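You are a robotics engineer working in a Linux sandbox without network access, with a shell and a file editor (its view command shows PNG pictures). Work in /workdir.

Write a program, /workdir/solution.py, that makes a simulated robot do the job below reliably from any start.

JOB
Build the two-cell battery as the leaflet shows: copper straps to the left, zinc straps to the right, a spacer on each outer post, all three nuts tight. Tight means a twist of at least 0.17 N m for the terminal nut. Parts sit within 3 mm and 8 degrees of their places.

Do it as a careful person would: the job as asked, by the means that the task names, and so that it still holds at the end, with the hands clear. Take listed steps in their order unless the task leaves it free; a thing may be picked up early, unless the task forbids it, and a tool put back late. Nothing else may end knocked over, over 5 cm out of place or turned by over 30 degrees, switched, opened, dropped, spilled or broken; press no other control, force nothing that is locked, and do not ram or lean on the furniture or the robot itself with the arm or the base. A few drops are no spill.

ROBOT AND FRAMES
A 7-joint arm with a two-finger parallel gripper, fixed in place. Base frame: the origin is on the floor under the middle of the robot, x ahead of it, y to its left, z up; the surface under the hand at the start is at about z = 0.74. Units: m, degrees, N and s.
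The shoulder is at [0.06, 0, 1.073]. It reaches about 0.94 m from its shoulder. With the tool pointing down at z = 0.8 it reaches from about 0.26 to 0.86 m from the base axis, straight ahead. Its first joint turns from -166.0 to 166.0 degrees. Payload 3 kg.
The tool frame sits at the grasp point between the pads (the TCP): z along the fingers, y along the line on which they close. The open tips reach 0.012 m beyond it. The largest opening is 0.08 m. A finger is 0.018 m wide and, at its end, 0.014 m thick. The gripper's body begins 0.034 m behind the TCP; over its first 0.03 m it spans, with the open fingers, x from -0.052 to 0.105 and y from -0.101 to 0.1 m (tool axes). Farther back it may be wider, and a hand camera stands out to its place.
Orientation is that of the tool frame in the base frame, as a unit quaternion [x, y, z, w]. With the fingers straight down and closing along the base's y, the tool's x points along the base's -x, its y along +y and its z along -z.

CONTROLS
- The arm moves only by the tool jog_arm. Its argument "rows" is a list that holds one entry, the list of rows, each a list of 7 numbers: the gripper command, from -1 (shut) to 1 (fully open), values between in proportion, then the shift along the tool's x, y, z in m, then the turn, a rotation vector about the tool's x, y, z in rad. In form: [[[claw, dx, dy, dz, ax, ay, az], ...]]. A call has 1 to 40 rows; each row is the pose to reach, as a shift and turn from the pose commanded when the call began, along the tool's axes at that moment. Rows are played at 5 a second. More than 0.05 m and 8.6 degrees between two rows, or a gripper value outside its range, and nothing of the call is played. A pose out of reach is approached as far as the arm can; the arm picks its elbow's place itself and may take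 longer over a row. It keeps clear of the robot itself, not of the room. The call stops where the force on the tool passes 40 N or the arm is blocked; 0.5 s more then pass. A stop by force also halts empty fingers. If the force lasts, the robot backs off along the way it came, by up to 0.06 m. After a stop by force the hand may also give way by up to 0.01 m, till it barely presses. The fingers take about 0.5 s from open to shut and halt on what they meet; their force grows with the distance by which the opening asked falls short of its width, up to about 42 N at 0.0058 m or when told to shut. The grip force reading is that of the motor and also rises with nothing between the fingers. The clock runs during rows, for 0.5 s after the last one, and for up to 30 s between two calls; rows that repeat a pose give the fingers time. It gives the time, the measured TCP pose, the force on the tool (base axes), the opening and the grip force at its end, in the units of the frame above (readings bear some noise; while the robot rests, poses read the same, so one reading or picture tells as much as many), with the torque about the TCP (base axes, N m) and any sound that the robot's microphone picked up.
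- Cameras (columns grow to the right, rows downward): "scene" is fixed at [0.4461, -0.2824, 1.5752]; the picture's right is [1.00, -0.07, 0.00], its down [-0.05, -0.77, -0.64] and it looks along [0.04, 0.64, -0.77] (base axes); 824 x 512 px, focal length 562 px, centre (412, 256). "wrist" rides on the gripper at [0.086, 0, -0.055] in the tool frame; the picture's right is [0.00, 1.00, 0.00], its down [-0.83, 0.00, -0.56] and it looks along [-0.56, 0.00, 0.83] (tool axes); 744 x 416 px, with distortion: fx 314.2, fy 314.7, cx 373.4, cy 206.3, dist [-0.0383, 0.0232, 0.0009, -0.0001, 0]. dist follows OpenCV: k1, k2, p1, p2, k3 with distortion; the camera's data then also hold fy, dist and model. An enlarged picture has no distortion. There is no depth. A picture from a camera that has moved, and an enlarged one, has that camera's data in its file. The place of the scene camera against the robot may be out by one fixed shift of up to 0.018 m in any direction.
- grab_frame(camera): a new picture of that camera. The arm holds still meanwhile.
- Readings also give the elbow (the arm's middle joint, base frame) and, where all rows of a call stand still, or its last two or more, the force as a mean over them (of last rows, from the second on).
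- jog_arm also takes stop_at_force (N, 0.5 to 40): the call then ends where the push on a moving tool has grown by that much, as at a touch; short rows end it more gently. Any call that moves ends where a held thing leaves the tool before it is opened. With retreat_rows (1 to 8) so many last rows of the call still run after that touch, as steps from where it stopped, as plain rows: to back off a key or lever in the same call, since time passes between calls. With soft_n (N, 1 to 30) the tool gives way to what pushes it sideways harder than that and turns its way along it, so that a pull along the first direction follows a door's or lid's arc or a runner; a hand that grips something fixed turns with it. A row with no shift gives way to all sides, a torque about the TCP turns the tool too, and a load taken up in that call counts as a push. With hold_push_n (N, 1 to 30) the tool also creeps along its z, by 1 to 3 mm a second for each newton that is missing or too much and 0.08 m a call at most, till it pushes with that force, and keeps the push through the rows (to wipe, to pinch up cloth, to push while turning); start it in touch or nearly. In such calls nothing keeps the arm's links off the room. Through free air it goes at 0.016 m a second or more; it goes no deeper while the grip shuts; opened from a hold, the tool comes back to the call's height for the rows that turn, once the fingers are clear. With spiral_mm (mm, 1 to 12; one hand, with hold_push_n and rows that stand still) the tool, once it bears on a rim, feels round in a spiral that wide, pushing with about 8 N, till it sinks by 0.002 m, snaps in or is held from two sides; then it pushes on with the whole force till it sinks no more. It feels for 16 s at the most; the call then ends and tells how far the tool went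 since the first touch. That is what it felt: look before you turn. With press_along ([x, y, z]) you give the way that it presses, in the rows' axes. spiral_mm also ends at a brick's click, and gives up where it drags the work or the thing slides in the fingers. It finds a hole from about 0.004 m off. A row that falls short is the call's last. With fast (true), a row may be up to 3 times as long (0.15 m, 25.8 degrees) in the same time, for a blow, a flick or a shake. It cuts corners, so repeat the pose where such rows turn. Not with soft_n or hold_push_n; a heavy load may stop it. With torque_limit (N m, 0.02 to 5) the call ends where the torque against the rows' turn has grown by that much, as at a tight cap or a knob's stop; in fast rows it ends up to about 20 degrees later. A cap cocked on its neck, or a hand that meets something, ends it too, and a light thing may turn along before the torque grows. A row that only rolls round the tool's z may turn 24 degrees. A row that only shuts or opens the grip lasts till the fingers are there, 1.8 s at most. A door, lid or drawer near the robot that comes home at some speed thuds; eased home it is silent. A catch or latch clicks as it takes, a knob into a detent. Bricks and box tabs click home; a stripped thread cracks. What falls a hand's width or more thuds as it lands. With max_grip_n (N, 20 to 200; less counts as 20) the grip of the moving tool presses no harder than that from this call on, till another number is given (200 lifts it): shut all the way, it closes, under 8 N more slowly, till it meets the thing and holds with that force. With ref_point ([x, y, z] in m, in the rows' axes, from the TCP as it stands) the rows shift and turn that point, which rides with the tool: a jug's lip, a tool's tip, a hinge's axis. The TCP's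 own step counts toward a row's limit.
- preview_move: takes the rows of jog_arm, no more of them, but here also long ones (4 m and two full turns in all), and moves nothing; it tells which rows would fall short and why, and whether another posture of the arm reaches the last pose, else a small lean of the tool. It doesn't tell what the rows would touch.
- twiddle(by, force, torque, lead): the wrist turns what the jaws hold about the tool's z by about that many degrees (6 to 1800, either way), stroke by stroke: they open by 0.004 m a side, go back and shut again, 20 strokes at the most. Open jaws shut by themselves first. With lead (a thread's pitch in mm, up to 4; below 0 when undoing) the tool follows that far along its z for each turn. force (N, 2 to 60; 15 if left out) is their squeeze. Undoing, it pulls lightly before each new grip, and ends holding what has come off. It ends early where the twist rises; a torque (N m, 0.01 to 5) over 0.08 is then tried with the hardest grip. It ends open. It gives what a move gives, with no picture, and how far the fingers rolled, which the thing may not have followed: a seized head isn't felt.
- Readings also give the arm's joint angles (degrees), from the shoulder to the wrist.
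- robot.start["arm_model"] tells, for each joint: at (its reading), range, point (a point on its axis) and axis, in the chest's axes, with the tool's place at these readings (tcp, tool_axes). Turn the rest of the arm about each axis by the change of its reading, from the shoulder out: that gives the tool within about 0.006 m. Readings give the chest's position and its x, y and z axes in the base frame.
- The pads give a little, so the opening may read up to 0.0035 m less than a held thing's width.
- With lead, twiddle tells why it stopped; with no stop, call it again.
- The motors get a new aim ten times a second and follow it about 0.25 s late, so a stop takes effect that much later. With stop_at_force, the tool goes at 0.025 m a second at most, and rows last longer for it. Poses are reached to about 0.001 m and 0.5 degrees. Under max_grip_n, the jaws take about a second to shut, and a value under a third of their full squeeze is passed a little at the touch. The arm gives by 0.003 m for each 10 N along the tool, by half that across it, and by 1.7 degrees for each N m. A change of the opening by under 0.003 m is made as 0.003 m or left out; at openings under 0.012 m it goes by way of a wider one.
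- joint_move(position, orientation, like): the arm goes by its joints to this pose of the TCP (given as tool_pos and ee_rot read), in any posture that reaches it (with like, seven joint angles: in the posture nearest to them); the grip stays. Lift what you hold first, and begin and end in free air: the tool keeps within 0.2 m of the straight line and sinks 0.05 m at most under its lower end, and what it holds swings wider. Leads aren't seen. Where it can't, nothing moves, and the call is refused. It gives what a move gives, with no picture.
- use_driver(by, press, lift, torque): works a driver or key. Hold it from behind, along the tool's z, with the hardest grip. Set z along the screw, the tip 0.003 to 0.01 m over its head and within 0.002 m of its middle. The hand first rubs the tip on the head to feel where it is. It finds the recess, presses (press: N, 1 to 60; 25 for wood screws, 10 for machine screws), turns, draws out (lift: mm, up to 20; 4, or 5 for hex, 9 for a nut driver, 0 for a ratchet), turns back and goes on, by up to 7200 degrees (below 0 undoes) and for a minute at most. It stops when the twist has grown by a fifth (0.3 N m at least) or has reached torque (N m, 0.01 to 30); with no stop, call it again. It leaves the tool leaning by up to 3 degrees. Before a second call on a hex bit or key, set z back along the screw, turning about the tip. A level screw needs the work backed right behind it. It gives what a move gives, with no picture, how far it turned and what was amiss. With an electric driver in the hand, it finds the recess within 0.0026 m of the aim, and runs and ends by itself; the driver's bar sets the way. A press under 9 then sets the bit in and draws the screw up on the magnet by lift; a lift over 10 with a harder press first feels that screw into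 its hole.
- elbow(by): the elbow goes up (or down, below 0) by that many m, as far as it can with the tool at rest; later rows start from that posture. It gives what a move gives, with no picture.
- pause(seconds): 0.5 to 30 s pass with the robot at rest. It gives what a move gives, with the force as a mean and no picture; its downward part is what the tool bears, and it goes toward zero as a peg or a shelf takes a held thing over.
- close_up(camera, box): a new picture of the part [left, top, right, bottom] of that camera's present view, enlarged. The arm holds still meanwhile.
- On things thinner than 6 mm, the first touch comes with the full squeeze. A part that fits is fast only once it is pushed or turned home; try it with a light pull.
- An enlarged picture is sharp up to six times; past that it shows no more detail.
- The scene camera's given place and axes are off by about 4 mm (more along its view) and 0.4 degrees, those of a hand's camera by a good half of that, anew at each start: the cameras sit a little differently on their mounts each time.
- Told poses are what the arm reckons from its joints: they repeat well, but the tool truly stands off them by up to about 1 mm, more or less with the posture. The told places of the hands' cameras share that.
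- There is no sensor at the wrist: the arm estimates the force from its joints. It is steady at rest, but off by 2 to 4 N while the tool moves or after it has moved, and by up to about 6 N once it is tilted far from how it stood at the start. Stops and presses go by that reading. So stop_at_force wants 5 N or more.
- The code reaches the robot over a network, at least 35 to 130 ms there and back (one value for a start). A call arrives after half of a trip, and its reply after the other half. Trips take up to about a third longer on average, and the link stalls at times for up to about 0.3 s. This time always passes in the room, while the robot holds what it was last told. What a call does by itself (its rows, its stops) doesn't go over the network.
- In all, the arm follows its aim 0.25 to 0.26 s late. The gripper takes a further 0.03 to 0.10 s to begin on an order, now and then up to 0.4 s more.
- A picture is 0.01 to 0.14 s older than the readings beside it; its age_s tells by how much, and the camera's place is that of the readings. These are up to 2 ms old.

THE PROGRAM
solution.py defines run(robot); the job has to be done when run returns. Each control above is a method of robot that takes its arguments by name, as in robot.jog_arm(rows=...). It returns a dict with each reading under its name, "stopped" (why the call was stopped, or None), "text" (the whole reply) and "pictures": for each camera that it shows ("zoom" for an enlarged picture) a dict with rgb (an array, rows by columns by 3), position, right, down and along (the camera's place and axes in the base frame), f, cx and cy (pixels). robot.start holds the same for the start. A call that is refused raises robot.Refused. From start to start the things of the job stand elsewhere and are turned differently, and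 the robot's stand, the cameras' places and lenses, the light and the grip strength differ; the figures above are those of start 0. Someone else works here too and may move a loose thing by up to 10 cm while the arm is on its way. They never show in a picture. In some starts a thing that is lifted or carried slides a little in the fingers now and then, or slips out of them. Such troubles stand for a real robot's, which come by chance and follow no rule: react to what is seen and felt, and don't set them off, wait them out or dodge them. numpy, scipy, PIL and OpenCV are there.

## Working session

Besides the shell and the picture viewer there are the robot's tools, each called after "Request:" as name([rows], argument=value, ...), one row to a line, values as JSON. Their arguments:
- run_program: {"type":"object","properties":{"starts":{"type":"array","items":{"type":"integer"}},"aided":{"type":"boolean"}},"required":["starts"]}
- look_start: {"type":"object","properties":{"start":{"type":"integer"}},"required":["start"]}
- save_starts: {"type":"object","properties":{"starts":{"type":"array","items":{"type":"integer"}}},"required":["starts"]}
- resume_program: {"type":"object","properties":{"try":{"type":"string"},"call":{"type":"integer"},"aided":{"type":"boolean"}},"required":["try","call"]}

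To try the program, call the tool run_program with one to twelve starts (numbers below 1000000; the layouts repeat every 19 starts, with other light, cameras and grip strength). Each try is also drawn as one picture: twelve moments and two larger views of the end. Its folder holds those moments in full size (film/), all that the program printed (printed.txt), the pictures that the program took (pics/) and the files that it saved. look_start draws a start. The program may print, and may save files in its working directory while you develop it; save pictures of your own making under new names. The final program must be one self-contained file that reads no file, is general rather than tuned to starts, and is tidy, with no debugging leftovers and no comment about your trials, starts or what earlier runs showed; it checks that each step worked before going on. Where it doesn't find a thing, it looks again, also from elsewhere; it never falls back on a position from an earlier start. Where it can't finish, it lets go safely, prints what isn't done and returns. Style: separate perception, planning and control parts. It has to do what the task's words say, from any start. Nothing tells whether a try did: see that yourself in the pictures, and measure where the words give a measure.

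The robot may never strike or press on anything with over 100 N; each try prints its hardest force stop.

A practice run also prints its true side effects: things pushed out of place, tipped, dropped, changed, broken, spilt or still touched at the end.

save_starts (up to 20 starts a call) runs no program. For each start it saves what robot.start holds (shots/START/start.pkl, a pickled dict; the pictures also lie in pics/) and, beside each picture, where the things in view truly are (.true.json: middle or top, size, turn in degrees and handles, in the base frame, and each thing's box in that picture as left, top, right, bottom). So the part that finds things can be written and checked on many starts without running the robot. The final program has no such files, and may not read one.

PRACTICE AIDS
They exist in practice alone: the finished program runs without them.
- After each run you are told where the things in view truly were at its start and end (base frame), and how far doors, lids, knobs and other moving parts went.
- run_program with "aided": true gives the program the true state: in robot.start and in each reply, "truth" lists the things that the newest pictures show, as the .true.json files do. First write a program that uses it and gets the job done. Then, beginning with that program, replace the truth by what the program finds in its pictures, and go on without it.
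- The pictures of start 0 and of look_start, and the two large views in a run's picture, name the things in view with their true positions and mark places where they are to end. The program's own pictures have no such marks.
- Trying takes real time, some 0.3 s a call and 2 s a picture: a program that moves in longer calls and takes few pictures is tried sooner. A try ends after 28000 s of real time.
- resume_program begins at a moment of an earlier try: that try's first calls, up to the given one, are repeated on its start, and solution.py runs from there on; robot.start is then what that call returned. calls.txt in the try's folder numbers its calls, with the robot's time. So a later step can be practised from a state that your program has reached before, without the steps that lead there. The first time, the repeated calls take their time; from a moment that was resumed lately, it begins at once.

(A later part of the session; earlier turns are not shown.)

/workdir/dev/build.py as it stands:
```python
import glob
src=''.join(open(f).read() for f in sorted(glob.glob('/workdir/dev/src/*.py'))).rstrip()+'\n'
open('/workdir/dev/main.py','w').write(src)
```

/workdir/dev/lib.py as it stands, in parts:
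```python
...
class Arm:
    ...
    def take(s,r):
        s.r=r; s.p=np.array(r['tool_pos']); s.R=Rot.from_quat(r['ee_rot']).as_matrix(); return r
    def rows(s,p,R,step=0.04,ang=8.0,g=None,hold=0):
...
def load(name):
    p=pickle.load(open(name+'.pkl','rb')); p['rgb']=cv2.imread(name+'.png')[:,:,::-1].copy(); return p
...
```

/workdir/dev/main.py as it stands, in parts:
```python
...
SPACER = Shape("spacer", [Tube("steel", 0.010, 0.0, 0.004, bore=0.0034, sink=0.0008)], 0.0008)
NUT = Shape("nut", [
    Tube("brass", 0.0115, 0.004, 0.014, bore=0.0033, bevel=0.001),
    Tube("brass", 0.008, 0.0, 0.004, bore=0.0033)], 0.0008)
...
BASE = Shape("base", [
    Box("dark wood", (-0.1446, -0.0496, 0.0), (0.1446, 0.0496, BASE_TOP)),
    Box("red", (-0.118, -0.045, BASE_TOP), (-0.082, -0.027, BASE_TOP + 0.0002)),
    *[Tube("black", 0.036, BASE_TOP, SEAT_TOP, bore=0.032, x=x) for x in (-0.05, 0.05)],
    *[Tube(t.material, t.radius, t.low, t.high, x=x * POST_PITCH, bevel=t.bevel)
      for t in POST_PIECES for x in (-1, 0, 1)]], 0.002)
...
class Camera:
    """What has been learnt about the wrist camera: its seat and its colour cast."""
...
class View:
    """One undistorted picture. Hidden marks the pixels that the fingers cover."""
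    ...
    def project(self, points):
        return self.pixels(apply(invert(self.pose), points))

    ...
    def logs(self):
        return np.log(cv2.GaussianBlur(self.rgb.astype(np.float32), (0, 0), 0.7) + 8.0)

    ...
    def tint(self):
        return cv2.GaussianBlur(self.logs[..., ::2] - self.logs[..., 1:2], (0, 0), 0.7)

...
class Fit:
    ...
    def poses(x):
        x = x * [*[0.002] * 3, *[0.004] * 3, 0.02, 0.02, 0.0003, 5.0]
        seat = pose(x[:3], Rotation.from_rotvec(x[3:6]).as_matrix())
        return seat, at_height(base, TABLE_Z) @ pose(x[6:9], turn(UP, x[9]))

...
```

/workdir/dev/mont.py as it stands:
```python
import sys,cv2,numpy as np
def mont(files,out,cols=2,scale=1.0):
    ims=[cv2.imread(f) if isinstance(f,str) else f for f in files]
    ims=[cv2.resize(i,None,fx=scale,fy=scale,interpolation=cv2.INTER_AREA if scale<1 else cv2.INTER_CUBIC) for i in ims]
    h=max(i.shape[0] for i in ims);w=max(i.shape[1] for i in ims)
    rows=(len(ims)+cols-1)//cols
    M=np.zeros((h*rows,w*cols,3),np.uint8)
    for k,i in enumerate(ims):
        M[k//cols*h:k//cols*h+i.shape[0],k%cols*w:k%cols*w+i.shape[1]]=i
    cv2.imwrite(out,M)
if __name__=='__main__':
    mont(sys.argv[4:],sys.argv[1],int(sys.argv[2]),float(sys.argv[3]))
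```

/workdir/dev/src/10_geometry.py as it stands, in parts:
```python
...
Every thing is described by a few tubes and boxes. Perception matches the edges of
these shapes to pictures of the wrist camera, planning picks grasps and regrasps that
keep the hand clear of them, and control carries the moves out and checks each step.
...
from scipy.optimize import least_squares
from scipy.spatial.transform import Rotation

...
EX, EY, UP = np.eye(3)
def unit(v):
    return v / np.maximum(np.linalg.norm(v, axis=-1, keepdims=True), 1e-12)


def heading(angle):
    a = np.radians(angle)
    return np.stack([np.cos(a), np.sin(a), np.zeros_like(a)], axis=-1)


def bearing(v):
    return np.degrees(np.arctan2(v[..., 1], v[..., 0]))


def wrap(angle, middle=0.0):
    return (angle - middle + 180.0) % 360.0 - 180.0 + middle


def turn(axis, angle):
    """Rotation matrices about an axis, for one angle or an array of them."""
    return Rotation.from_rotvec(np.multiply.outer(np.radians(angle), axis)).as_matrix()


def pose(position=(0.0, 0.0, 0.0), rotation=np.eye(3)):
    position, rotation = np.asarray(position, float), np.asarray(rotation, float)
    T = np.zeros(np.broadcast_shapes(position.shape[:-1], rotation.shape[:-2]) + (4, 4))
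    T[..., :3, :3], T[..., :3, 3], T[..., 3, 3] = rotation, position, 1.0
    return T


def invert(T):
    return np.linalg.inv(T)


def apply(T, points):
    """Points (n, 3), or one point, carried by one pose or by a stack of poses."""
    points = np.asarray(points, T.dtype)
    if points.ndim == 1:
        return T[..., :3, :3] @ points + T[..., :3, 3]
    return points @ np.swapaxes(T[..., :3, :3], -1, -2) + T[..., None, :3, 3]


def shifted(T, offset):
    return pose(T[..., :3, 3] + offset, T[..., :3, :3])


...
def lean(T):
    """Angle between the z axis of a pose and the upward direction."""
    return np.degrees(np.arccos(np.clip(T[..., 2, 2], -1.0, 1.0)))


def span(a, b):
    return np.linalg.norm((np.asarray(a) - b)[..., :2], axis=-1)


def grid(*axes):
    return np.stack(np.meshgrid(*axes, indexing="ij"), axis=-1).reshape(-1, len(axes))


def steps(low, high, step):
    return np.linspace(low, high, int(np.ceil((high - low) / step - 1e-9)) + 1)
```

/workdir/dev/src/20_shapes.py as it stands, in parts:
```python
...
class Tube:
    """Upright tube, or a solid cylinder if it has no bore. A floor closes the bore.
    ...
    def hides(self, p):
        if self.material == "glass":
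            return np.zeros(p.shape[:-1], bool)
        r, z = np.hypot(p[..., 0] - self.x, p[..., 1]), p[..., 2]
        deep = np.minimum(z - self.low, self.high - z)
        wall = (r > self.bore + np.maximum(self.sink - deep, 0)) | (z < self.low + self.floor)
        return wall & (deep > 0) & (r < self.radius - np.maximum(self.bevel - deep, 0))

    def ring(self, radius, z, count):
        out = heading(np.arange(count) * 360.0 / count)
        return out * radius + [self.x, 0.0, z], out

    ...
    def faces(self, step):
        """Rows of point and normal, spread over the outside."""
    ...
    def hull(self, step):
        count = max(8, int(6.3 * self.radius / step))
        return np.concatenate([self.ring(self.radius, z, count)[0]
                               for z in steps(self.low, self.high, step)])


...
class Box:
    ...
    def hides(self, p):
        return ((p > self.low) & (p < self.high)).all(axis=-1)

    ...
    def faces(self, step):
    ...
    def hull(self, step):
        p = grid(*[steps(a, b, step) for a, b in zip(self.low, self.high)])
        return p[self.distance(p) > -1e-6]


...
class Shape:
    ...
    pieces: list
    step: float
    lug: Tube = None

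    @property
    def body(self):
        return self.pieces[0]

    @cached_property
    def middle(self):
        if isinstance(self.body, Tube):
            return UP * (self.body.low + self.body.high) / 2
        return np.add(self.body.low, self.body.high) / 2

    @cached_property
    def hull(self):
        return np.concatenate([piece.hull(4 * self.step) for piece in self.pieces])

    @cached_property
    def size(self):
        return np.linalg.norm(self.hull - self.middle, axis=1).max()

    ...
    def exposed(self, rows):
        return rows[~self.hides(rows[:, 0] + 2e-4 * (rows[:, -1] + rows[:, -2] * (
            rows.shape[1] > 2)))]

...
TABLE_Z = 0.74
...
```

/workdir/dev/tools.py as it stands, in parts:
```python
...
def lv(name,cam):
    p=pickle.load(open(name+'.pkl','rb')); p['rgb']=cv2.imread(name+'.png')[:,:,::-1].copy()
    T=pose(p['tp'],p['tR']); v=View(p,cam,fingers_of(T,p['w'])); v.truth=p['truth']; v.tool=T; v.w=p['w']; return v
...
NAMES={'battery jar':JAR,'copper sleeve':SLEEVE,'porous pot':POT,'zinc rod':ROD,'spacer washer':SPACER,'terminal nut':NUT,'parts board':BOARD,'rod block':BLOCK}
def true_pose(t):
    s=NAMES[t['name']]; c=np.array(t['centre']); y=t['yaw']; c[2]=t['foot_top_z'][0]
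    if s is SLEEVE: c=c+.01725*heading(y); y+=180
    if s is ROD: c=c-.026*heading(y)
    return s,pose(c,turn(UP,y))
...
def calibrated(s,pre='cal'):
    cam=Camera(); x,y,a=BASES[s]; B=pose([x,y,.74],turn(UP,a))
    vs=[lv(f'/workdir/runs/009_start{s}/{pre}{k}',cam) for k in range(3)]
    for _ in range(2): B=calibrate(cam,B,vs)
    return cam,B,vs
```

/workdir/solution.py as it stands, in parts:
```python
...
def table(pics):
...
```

```bash
cd /workdir; cat > dev/src/40_planning.py <<'E'
# ======================================================================================
# Planning: reach, clearance, routes, places to look from
# ======================================================================================

SHOULDER = np.array([0.06, 0.0, 1.073])
ARM_STRETCH, WRIST_OFFSET, WRIST_TO_TOOL = 0.719, 0.088, 0.207
ROLL_MIDDLE, ROLL_RANGE = 45.0, 154.0
MOST_TILT = 56.0
WIDEST = 0.08
PAD_HALF, PAD_BACK, PAD_TIP = 0.009, -0.008, 0.012
CAMERA_MOUNT = pose((0.086, 0.0, -0.055), turn(EY, -34.2) @ turn(UP, 90.0))
CARRY_Z = TABLE_Z + 0.14
BACK_OFF = 0.055

HAND = [Box("hand", (-0.022, -0.102, -0.060), (0.022, 0.102, -0.034)),
        Box("hand", (-0.031, -0.102, -0.105), (0.031, 0.102, -0.060)),
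        Box("hand", (-0.052, -0.018, -0.090), (-0.022, 0.018, -0.044)),
        Box("hand", (0.070, -0.017, -0.110), (0.107, 0.017, -0.048)),
        Box("hand", (0.022, -0.017, -0.110), (0.070, 0.017, -0.075))]
WRIST = Tube("hand", 0.058, -0.26, -0.105)
HAND_POINTS = np.concatenate([box.hull(0.011) for box in HAND] + [WRIST.hull(0.02)])


def fingers(shut, wide):
    """Boxes that hold the fingers at all openings from shut to wide."""
    boxes = []
    for half, inner, outer, back, front in ((PAD_HALF, 0.0, 0.0145, PAD_BACK, PAD_TIP),
                                            (0.0100, 0.004, 0.022, -0.020, PAD_BACK),
                                            (0.0110, 0.006, 0.028, -0.036, -0.020)):
        near, far = shut / 2 + inner, wide / 2 + outer
        boxes += [Box("hand", (-half, near, back), (half, far, front)),
                  Box("hand", (-half, -far, back), (half, -near, front))]
    return boxes


def hand_rotation(yaw, pitch=0.0):
    """Fingers down, camera looking along yaw; pitch swings the fingers that way too."""
    return turn(UP, yaw) @ turn(EY, -np.asarray(pitch, float)) @ np.diag([-1.0, 1.0, -1.0])


def azimuth(point):
    return bearing(point - SHOULDER)


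def backed_off(T, distance=BACK_OFF):
    return T @ pose((0.0, 0.0, -distance))


def swing_and_yaw(T):
    """The hand's swing away from straight down, and its yaw within the wrist's range."""
    z = T[..., :3, 2]
    swing = unit(np.cross(z, UP)) * np.arccos(np.clip(-z[..., 2:], -1.0, 1.0))
    level = Rotation.from_rotvec(-swing).as_matrix() @ T[..., :3, :3]
    return swing, wrap(bearing(-level[..., 0]), azimuth(T[..., :3, 3]) + ROLL_MIDDLE)


def posture_cost(T):
    """How awkward a stack of tool poses is for the arm; infinite if out of reach."""
    z, place = T[:, :3, 2], T[:, :3, 3]
    flange = place - WRIST_TO_TOOL * z - SHOULDER
    axial = (flange * z).sum(axis=1)
    radial = np.linalg.norm(flange - axial[:, None] * z, axis=1)
    spare = ARM_STRETCH - np.hypot(axial, radial - WRIST_OFFSET)
    roll = np.abs(swing_and_yaw(T)[1] - azimuth(place) - ROLL_MIDDLE)
    tilt = 180.0 - lean(T)
    cost = ((tilt / 30.0) ** 2 + 2.0 * np.maximum(1.0 - spare / 0.02, 0.0) ** 2
            + np.maximum(roll - 135.0, 0.0) / 15.0)
    barred = (spare < 0.002) | (roll > ROLL_RANGE) | (tilt > MOST_TILT) | (
        span(place, SHOULDER) < 0.25)
    return np.where(barred, np.inf, cost)


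class Ground:
    """Height map of the table and what stands on it, widened by several margins.

    Whatever clears the map can also be lifted straight up. Beyond the table there may
    be walls, except on the robot's side.
    """
    CELL = 0.002
    MARGINS = np.array([0.002, 0.004, 0.008, 0.014, 0.022], np.float32)

    def __init__(self, scene, without=()):
        self.frame = invert(scene.table @ pose((-0.2, -0.7, 0.0)))
        heights = np.full((int(1.2 / self.CELL), int(1.4 / self.CELL)), 2.0, np.float32)
        self.shape = heights.shape
        depth, half = scene.table_size / [1, 2]
        heights[:round((0.2 + depth) / self.CELL),
                round((0.7 - half) / self.CELL):round((0.7 + half) / self.CELL)] = TABLE_Z
        heights[:round(0.17 / self.CELL)] = TABLE_Z
        for thing in scene.things:
            if thing not in without:
                points = apply(thing.pose, thing.shape.skin)
                np.maximum.at(heights.ravel(), self.cells(points), points[:, 2])
        discs = [cv2.getStructuringElement(cv2.MORPH_ELLIPSE, (2 * round(m / self.CELL) + 1,) * 2)
                 for m in self.MARGINS]
        self.maps = np.stack([cv2.dilate(heights, disc).ravel() for disc in discs], axis=1)

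    def cells(self, points):
        frame = self.frame.astype(points.dtype)
        xy = (points[..., :2] @ frame[:2, :2].T + frame[:2, 3]) / self.CELL
        row, column = (np.clip(xy[..., k].astype(np.int32), 0, self.shape[k] - 1) for k in (0, 1))
        return row * self.shape[1] + column

    def height(self, points, level=0):
        return self.maps[self.cells(points), level]

    def headroom(self, T, points):
        """For each pose and margin, the least height of the points over the map."""
        room = []
        for first in range(0, len(T), 128):
            placed = apply(T[first:first + 128].astype(np.float32), points)
            room.append((placed[..., 2:] - self.maps[self.cells(placed)]).min(axis=1))
        return np.concatenate(room)

    def crowding(self, T, shut, wide):
        """How tight it is for the hand at a stack of poses; infinite if it would hit."""
        tips = np.concatenate([box.hull(0.005) for box in fingers(shut, wide)])
        tight_tips = self.headroom(T, tips) < [0.0002, 0.001, 0.0015, 0.0015, 0.0015]
        tight_body = self.headroom(T, HAND_POINTS) < [0.0, 0.002, 0.005, 0.009, 0.014]
        cost = tight_tips @ [0.0, 2.0, 0.5, 0.1, 0.0] + tight_body @ [0.0, 0.0, 3.0, 1.0, 0.3]
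        return np.where(tight_tips[:, 0] | tight_body[:, 1], np.inf, cost)


def blend(start, goal, shares, turns):
    """Poses between two, with separate progress for the place and for the rotation."""
    (swing0, yaw0), (swing1, yaw1) = swing_and_yaw(start), swing_and_yaw(goal)
    swing = Rotation.from_rotvec(swing0 + np.outer(turns, swing1 - swing0)).as_matrix()
    place = start[:3, 3] + np.outer(shares, goal[:3, 3] - start[:3, 3])
    return pose(place, swing @ hand_rotation(yaw0 + turns * (yaw1 - yaw0)))


def route(start, goal, scene, ground, load=np.zeros((0, 3))):
    """Legs that go up, across and down, clear of all things. None if there is no way."""
    tips = [box.hull(0.01) for box in fingers(0.0, WIDEST)]
    points = np.concatenate([HAND_POINTS, load, *tips])
    s = np.linspace(0.0, 1.0, 61)
    detour = apply(scene.table, (0.15, 0.0, 0.0)) - (start[:3, 3] + goal[:3, 3]) / 2
    ways = []
    for bow, (begin, end) in itertools.product((0.0, 0.5, 1.0), ((0, 1), (0, 0.5), (0.5, 1))):
        path = blend(start, goal, s, np.clip((s - begin) / (end - begin), 0.0, 1.0))
        path = shifted(path, bow * np.outer(np.sin(np.pi * s), detour * [1, 1, 0]))
        over_parts = CARRY_Z - apply(path, points)[..., 2].min(axis=1)
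        over_ground = 0.012 - ground.headroom(path, points)[:, 2]
        need = path[:, 2, 3] + np.maximum(over_parts, over_ground)
        need = np.minimum(np.maximum.accumulate(need), np.maximum.accumulate(need[::-1])[::-1])
        path[:, 2, 3] = np.maximum(need, path[:, 2, 3])
        if path[:, 2, 3].max() < 1.35 and np.isfinite(posture_cost(path[3:-3])).all():
            ways.append((path[:, 2, 3].max() + 0.05 * bow, len(ways), path))
            if over_ground.max() < over_parts.max() + 0.02:
                break
    if not ways:
        return None
    path = min(ways)[2]
    return [np.array([start, path[0]]), path, np.array([path[-1], goal])]


def vantage(point, distance, ground, yaw=None, slant=15.0):
    """A free tool pose from which the camera looks at the point, near that yaw and slant."""
    yaw = azimuth(point) if yaw is None else yaw
    turns, slants = grid(np.arange(-180.0, 180.0, 15.0), np.arange(0.0, 61.0, 7.5)).T
    eye = hand_rotation(yaw + turns, slants - 34.2) @ CAMERA_MOUNT[:3, :3]
    T = pose(point - distance * eye[..., 2], eye) @ invert(CAMERA_MOUNT)
    cost = 0.3 * posture_cost(T) + np.abs(turns) / 40.0 + np.abs(slants - slant) / 10.0
    tips = np.concatenate([box.hull(0.01) for box in fingers(0.0, WIDEST)])
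    cost[ground.headroom(T, np.concatenate([HAND_POINTS, tips]))[:, -1] < 0.02] = np.inf
    return T[cost.argmin()] if np.isfinite(cost.min()) else None


E
cat > dev/src/50_arm.py <<'E'
# ======================================================================================
# Control: the arm and its camera
# ======================================================================================

class Setback(Exception):
    """A step went wrong in a way that a new look and another try may mend."""


def separation(A, B):
    """Distance and angle between poses."""
    between = np.swapaxes(A[..., :3, :3], -1, -2) @ B[..., :3, :3]
    return (np.linalg.norm(A[..., :3, 3] - B[..., :3, 3], axis=-1),
            np.degrees(Rotation.from_matrix(between).magnitude()))


def paced(leg, stride):
    """Poses along a leg, a row apart, that start and end gently."""
    distance, angle = separation(leg[:-1], leg[1:])
    effort = np.r_[0.0, np.cumsum(np.maximum(distance / stride, angle / 7.5) + 1e-9)]
    if effort[-1] < 0.002:
        return leg[:0]
    count = int(np.ceil(effort[-1]))
    pace = np.ones(1) if effort[-1] < 0.3 else np.r_[0.3, 0.7, np.ones(count - 1), 0.7, 0.3]
    marks = np.minimum(np.cumsum(pace) / pace.sum(), 1.0) * effort[-1]
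    place = np.column_stack([np.interp(marks, effort, leg[:, k, 3]) for k in range(3)])
    return pose(place, Slerp(effort, Rotation.from_matrix(leg[:, :3, :3]))(marks).as_matrix())


class Arm:
    """Moves the tool through poses in the base frame, and takes pictures."""

    def __init__(self, robot):
        self.robot = robot
        self.camera = Camera()
        self.note(robot.start)
        self.aim = self.tool
        self.opening = WIDEST
        self.holding = False
        lens = robot.start["pictures"]["wrist"]
        self.lens = lens["f"], np.array([lens["cx"], lens["cy"]])
        self.picture_size = np.array(lens["rgb"].shape[1::-1])

    def note(self, reply):
        self.reply = reply
        self.tool = pose(reply["tool_pos"], Rotation.from_quat(reply["ee_rot"]).as_matrix())
        self.width = reply["width"]
        return reply["stopped"]

    def rows(self, poses, start):
        relative = invert(start) @ poses
        claw = np.full(len(poses), np.clip(2.0 * self.opening / WIDEST - 1.0, -1.0, 1.0))
        turns = Rotation.from_matrix(relative[:, :3, :3]).as_rotvec()
        return [np.column_stack([claw, relative[:, :3, 3], turns]).tolist()]

    def play(self, poses, **options):
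        """Plays poses as rows. Gives the reason if the arm stopped on the way."""
        for first in range(0, len(poses), 40):
            batch = poses[first:first + 40]
            stopped = self.note(self.robot.jog_arm(rows=self.rows(batch, self.aim), **options))
            distance, angle = separation(self.tool, batch[-1])
            astray = distance > 0.002 or angle > 1.5
            self.aim = self.tool if stopped or astray else batch[-1]
            if self.holding and "left the tool" in (stopped or ""):
                self.holding = False
                raise Setback("the part slipped out of the fingers")
            if stopped or distance > 0.01 or angle > 5.0:
                return stopped or "the pose was not reached"
        return None

    def move(self, goal, stride=0.03, **options):
        return self.play(paced(np.array([self.aim, goal]), stride), **options)

    def follow(self, legs):
        up, across, down = legs
        rows = np.concatenate([paced(up, 0.025), paced(across, 0.04), paced(down, 0.03)])
        stopped = self.play(rows)
        if stopped:
            raise Setback(f"the arm stopped on its way: {stopped}")

    def open(self, opening):
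        self.opening, self.holding = min(opening, WIDEST), False
        self.play(self.aim[None])

    def shut(self, force):
        self.opening = 0.0
        self.play(self.aim[None], max_grip_n=force)
        return self.width

    def look(self, points=None):
        """A picture that is enlarged to hold the given points, or else the whole view."""
        low, high = np.zeros(2), self.picture_size
        if points is not None:
            local = apply(invert(self.tool @ CAMERA_MOUNT), points)
            uv = local[:, :2] / np.maximum(local[:, 2:], 0.01) * self.lens[0] + self.lens[1]
            uv = np.clip(uv, 0, self.picture_size)
            size = np.clip(np.ptp(uv, axis=0) + 16, self.picture_size / 6, self.picture_size)
            low = np.clip((uv.min(axis=0) + uv.max(axis=0) - size) / 2, 0, high - size)
            high = low + size
        reply = self.robot.close_up(camera="wrist", box=[float(v) for v in (*low, *high)])
        corners = [grid(*zip(np.add(box.low, -0.0007), np.add(box.high, 0.0007)))
                   for box in fingers(self.width, self.width)]
        return View(reply["pictures"]["zoom"], self.camera, [apply(self.tool, c) for c in corners])


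E
cat > dev/src/35_search.py <<'E'
# ======================================================================================
# Perception: finding the table and the things on it
# ======================================================================================

@dataclass(eq=False)
class Thing:
    shape: Shape
    pose: np.ndarray


@dataclass
class Scene:
    """The table's origin is the middle of its near edge, and its x points away."""
    table: np.ndarray
    table_size: np.ndarray
    things: list = field(default_factory=list)

    def all(self, shape):
        return [thing for thing in self.things if thing.shape is shape]

    def besides(self, *left_out):
        return [(t.shape, t.pose) for t in self.things if t not in left_out]


def blue_pixels(view):
    blueness = cv2.GaussianBlur(view.tint[..., 1] - view.tint[..., 0], (0, 0), 2.0)
    return (blueness > np.percentile(blueness, 90) - 0.16) & (view.hidden == 0)


def find_table(views):
    """The rectangle round the blue table top, as an empty scene. None if there is none."""
    cell = 0.005
    ticks = np.arange(-1.3, 1.3, cell)
    floor = grid(ticks, ticks, [TABLE_Z])
    blue = np.zeros(len(floor), bool)
    for view in views:
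        uv, depth = view.project(floor)
        index, shown = view.cells(uv)
        blue |= shown & (depth > 0.05) & blue_pixels(view).ravel()[index]
    mask = cv2.morphologyEx(blue.reshape(len(ticks), -1).astype(np.uint8), cv2.MORPH_OPEN,
                            np.ones((7, 7), np.uint8))
    count, labels, stats, _ = cv2.connectedComponentsWithStats(
        cv2.dilate(mask, np.ones((9, 9), np.uint8)))
    if count < 2:
        return None
    top = floor[((labels == 1 + stats[1:, cv2.CC_STAT_AREA].argmax()) & (mask > 0)).ravel()]
    middle, size, angle = cv2.minAreaRect(top[:, :2].astype(np.float32))
    middle = np.r_[middle, 0.0]
    quarters = round((bearing(middle) - angle) / 90.0)
    size, angle = np.roll(size, quarters) + cell, angle + 90.0 * quarters
    return Scene(pose(middle - heading(angle) * size[0] / 2, turn(UP, angle)), size)


E
python - <<'E'
p='/workdir/dev/src/10_geometry.py'; s=open(p).read()
s=s.replace('import Rotation','import Rotation, Slerp'); open(p,'w').write(s)
p='/workdir/dev/src/20_shapes.py'; s=open(p).read()
s=s.replace('''        count = max(8, int(6.3 * self.radius / step))
        return np.concatenate([self.ring(self.radius, z, count)[0]
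                               for z in steps(self.low, self.high, step)])
''','''        rings = [(self.radius, z) for z in steps(self.low, self.high, step)]
        rings += itertools.product(steps(0.0, self.radius, step)[:-1], (self.low, self.high))
        return np.concatenate([self.ring(r, z, 1 + int(6.3 * r / step))[0] for r, z in rings])
''')
s=s.replace('''    @cached_property
    def size(self):''','''    @cached_property
    def skin(self):
        return np.concatenate([piece.hull(0.0025) for piece in self.pieces]).astype(np.float32)

    @cached_property
    def size(self):''')
open(p,'w').write(s)
E
cat > /tmp/t8.py <<'E'
import sys; sys.path.insert(0,'/workdir/dev')
from tools import *
print(CAMERA_MOUNT)
for s in list(range(21))+[24,26,28,37,43,56]:
    d=pickle.load(open(f'shots/{s}/start.pkl','rb')); cam=Camera()
    vs=[View(d['pictures']['scene'],cam)]
    sc=find_table(vs); o=''
    if s in (1,5,7,9,12,14):
        sc2=find_table(vs+[lv(f'runs/009_start{s}/over',cam)]); sc3=find_table([lv(f'runs/009_start{s}/over',cam)]); o=(sc2.table[:2,3],round(bearing(sc2.table[:3,0]),1),sc2.table_size,sc3.table[:2,3],sc3.table_size)
    print(s,sc.table[:2,3],round(bearing(sc.table[:3,0]),1),sc.table_size,o)
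E
python /tmp/t8.py
```

```text
[[ 0.     -0.8271 -0.5621  0.086 ]
 [ 1.      0.      0.      0.    ]
 [ 0.     -0.5621  0.8271 -0.055 ]
 [ 0.      0.      0.      1.    ]]
0 [0.382  0.1395] 45.0 [0.7262 0.9207] 
1 [0.3282 0.2532] 45.0 [0.7192 0.8747] (array([0.3095, 0.272 ]), np.float64(45.0), array([0.7333, 0.9278]), array([0.3104, 0.2738]), array([0.7294, 0.9269]))
2 [0.3832 0.0682] 45.0 [0.7369 0.8818] 
3 [0.2949 0.195 ] 44.5 [0.7249 0.8855] 
4 [0.3632 0.2732] 45.0 [0.7156 0.9172] 
5 [0.4387 0.2847] 45.3 [0.7194 0.8794] (array([0.4195, 0.302 ]), np.float64(45.0), array([0.7369, 0.9278]), array([0.4245, 0.307 ]), array([0.7298, 0.9278]))
6 [0.297  0.1445] 45.0 [0.7156 0.9136] 
7 [ 0.1626 -0.2854] -44.6 [0.7367 0.9303] (array([ 0.1552, -0.2861]), np.float64(-43.7), array([0.7361, 0.9383]), array([ 0.162 , -0.2745]), array([0.7298, 0.9207]))
8 [0.337  0.1645] 45.0 [0.7227 0.9207] 
9 [0.382  0.1945] 45.0 [0.7192 0.9136] (array([0.3795, 0.197 ]), np.float64(45.0), array([0.7262, 0.9207]), array([0.382 , 0.1995]), array([0.7227, 0.9207]))
10 [0.3495 0.087 ] 45.0 [0.7192 0.8288] 
11 [0.3203 0.2571] 44.3 [0.721  0.8593] 
12 [0.3223 0.3258] 44.3 [0.7174 0.8468] (array([0.3145, 0.337 ]), np.float64(45.0), array([0.7298, 0.9207]), array([0.3123, 0.3407]), array([0.7274, 0.921 ]))
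13 [0.247  0.1895] 45.0 [0.7121 0.9066] 
14 [0.3257 0.3407] 45.0 [0.7262 0.9101] (array([0.3132, 0.3432]), np.float64(45.0), array([0.7369, 0.9313]), array([0.312 , 0.3445]), array([0.7369, 0.9278]))
15 [0.392  0.1795] 45.0 [0.7192 0.8853] 
16 [0.3395 0.237 ] 45.0 [0.7192 0.9066] 
17 [0.3482 0.2982] 45.0 [0.7156 0.8465] 
18 [0.4357 0.2257] 45.0 [0.7156 0.8677] 
19 [0.3684 0.1242] 44.5 [0.7125 0.8823] 
20 [0.3282 0.2582] 45.0 [0.7156 0.8747] 
24 [0.4079 0.3008] 44.7 [0.7159 0.9095] 
26 [ 0.1659 -0.2829] -44.7 [0.7264 0.9234] 
28 [0.3926 0.1866] 44.3 [0.7218 0.8639] 
37 [0.4434 0.213 ] 45.5 [0.6625 0.8363] 
43 [0.412  0.2945] 45.0 [0.7121 0.8712] 
56 [0.4307 0.2132] 45.8 [0.6482 0.8186] 
```

```bash
cd /workdir; cat > /tmp/t9.py <<'E'
import sys; sys.path.insert(0,'/workdir/dev')
from tools import *
import collections, matplotlib; matplotlib.use('Agg'); import matplotlib.pyplot as plt
D=collections.defaultdict(list)
for s in (1,7,9,14):
    cam,B,vs=calibrated(s); over=lv(f'runs/009_start{s}/over',cam)
    cast=np.median(over.tint[blue_pixels(over)],axis=0); print(s,cast)
    vs+=[lv(f'runs/009_start{s}/sv{k}',cam) for k in range(6)]
    things=[true_pose(t) for t in over.truth if t['name'] in NAMES and not t['tilt']]+[(BASE,B)]
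    for v in vs:
        D['table'].append(np.c_[v.tint[blue_pixels(v)]-cast,v.logs[blue_pixels(v)][:,1]][::500])
        for sh,T in things:
            for piece in sh.pieces:
                rows=sh.exposed(piece.faces(3*sh.step)); 
                if not len(rows): continue
                P=apply(T,rows[:,0]); n=rows[:,1]@T[:3,:3].T
                ok=((unit(v.eye-P)*n).sum(1)>.35); i,shown=v.cells(v.project(P)[0]); ok&=shown
                way=P[:,None]+unit(v.eye-P)[:,None]*np.arange(.001,.13,.001)[:,None]
                for o,To in things: ok&=~o.hides(apply(invert(To),way)).any(1)
                D[piece.material+('*' if sh in(SPACER,NUT) else '')].append(np.c_[v.tint.reshape(-1,2)[i[ok]]-cast,v.logs.reshape(-1,3)[i[ok],1]])
fig,ax=plt.subplots(1,2,figsize=(20,10))
for k,(m,d) in enumerate(D.items()):
    d=np.concatenate(d); print(m,len(d),np.round(np.percentile(d,[10,50,90],axis=0).T,2).tolist())
    d=d[np.random.permutation(len(d))[:400]]; ax[0].plot(d[:,0],d[:,1],'.',label=m,color=plt.cm.tab20(k*2%20+k//10),ms=4); ax[1].plot(d[:,0],d[:,2],'.',color=plt.cm.tab20(k*2%20+k//10),ms=4)
ax[0].legend(); ax[0].grid(); plt.tight_layout(); plt.savefig('/tmp/a.png',dpi=80)
E
python /tmp/t9.py
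```

```text
Traceback (most recent call last):
  File "/tmp/t9.py", line 3, in <module>
    import collections, matplotlib; matplotlib.use('Agg'); import matplotlib.pyplot as plt
    ^^^^^^^^^^^^^^^^^^^^^^^^^^^^^^
ModuleNotFoundError: No module named 'matplotlib'
```

```bash
cd /workdir; python - <<'E'
s=open('/tmp/t9.py').read()
s=s.replace("import collections, matplotlib; matplotlib.use('Agg'); import matplotlib.pyplot as plt","import collections")
s=s[:s.index('fig,ax')]+'''
im=np.full((900,1700,3),255,np.uint8)
cols=[(255,0,0),(0,160,0),(0,0,255),(200,200,0),(255,0,255),(0,200,255),(0,0,0),(128,128,128),(0,80,160),(160,80,0),(80,0,160),(0,255,0),(150,150,255)]
for k,(m,d) in enumerate(D.items()):
    d=np.concatenate(d); print(m,len(d),np.round(np.percentile(d,[10,50,90],axis=0).T,2).tolist())
    for a,b,c in d[np.random.permutation(len(d))[:400]]:
        cv2.circle(im,(int(100+a*450),int(100-b*400)),2,cols[k],-1); cv2.circle(im,(int(950+a*450),int((5.7-c)*250)),2,cols[k],-1)
    cv2.putText(im,m,(10,600+22*k),0,.7,cols[k],2)
cv2.imwrite('/tmp/a.png',im)
'''
open('/tmp/t9.py','w').write(s)
E
python /tmp/t9.py
```

```text
1 [-0.1095  0.0881]
7 [-0.125   0.1157]
9 [-0.1061  0.1112]
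14 [-0.1036  0.0876]
table 9940 [[-0.01, 0.0, 0.03], [-0.02, -0.0, 0.01], [4.59, 4.79, 5.04]]
glass 476 [[0.03, 0.05, 0.07], [-0.05, -0.03, -0.01], [4.66, 4.82, 5.08]]
copper 1314 [[0.43, 0.53, 0.68], [-0.52, -0.38, -0.26], [3.71, 4.05, 4.62]]
brass 1178 [[0.24, 0.36, 0.4], [-0.96, -0.79, -0.5], [4.28, 4.57, 5.28]]
clay 1050 [[0.18, 0.22, 0.24], [-0.26, -0.23, -0.18], [4.42, 4.79, 5.07]]
steel 2697 [[0.09, 0.23, 0.42], [-0.5, -0.19, -0.08], [4.21, 4.51, 4.79]]
steel* 389 [[0.11, 0.14, 0.35], [-0.39, -0.17, -0.08], [4.48, 4.88, 5.46]]
brass* 779 [[0.11, 0.31, 0.38], [-0.88, -0.71, -0.24], [4.07, 4.61, 5.52]]
dark wood 422 [[0.26, 0.39, 0.45], [-0.34, -0.23, -0.12], [3.92, 4.22, 4.59]]
red 254 [[0.38, 0.73, 0.94], [-0.16, -0.13, -0.1], [4.22, 4.52, 5.14]]
black 1476 [[0.14, 0.26, 0.42], [-0.25, -0.12, -0.04], [2.87, 3.36, 3.74]]
```

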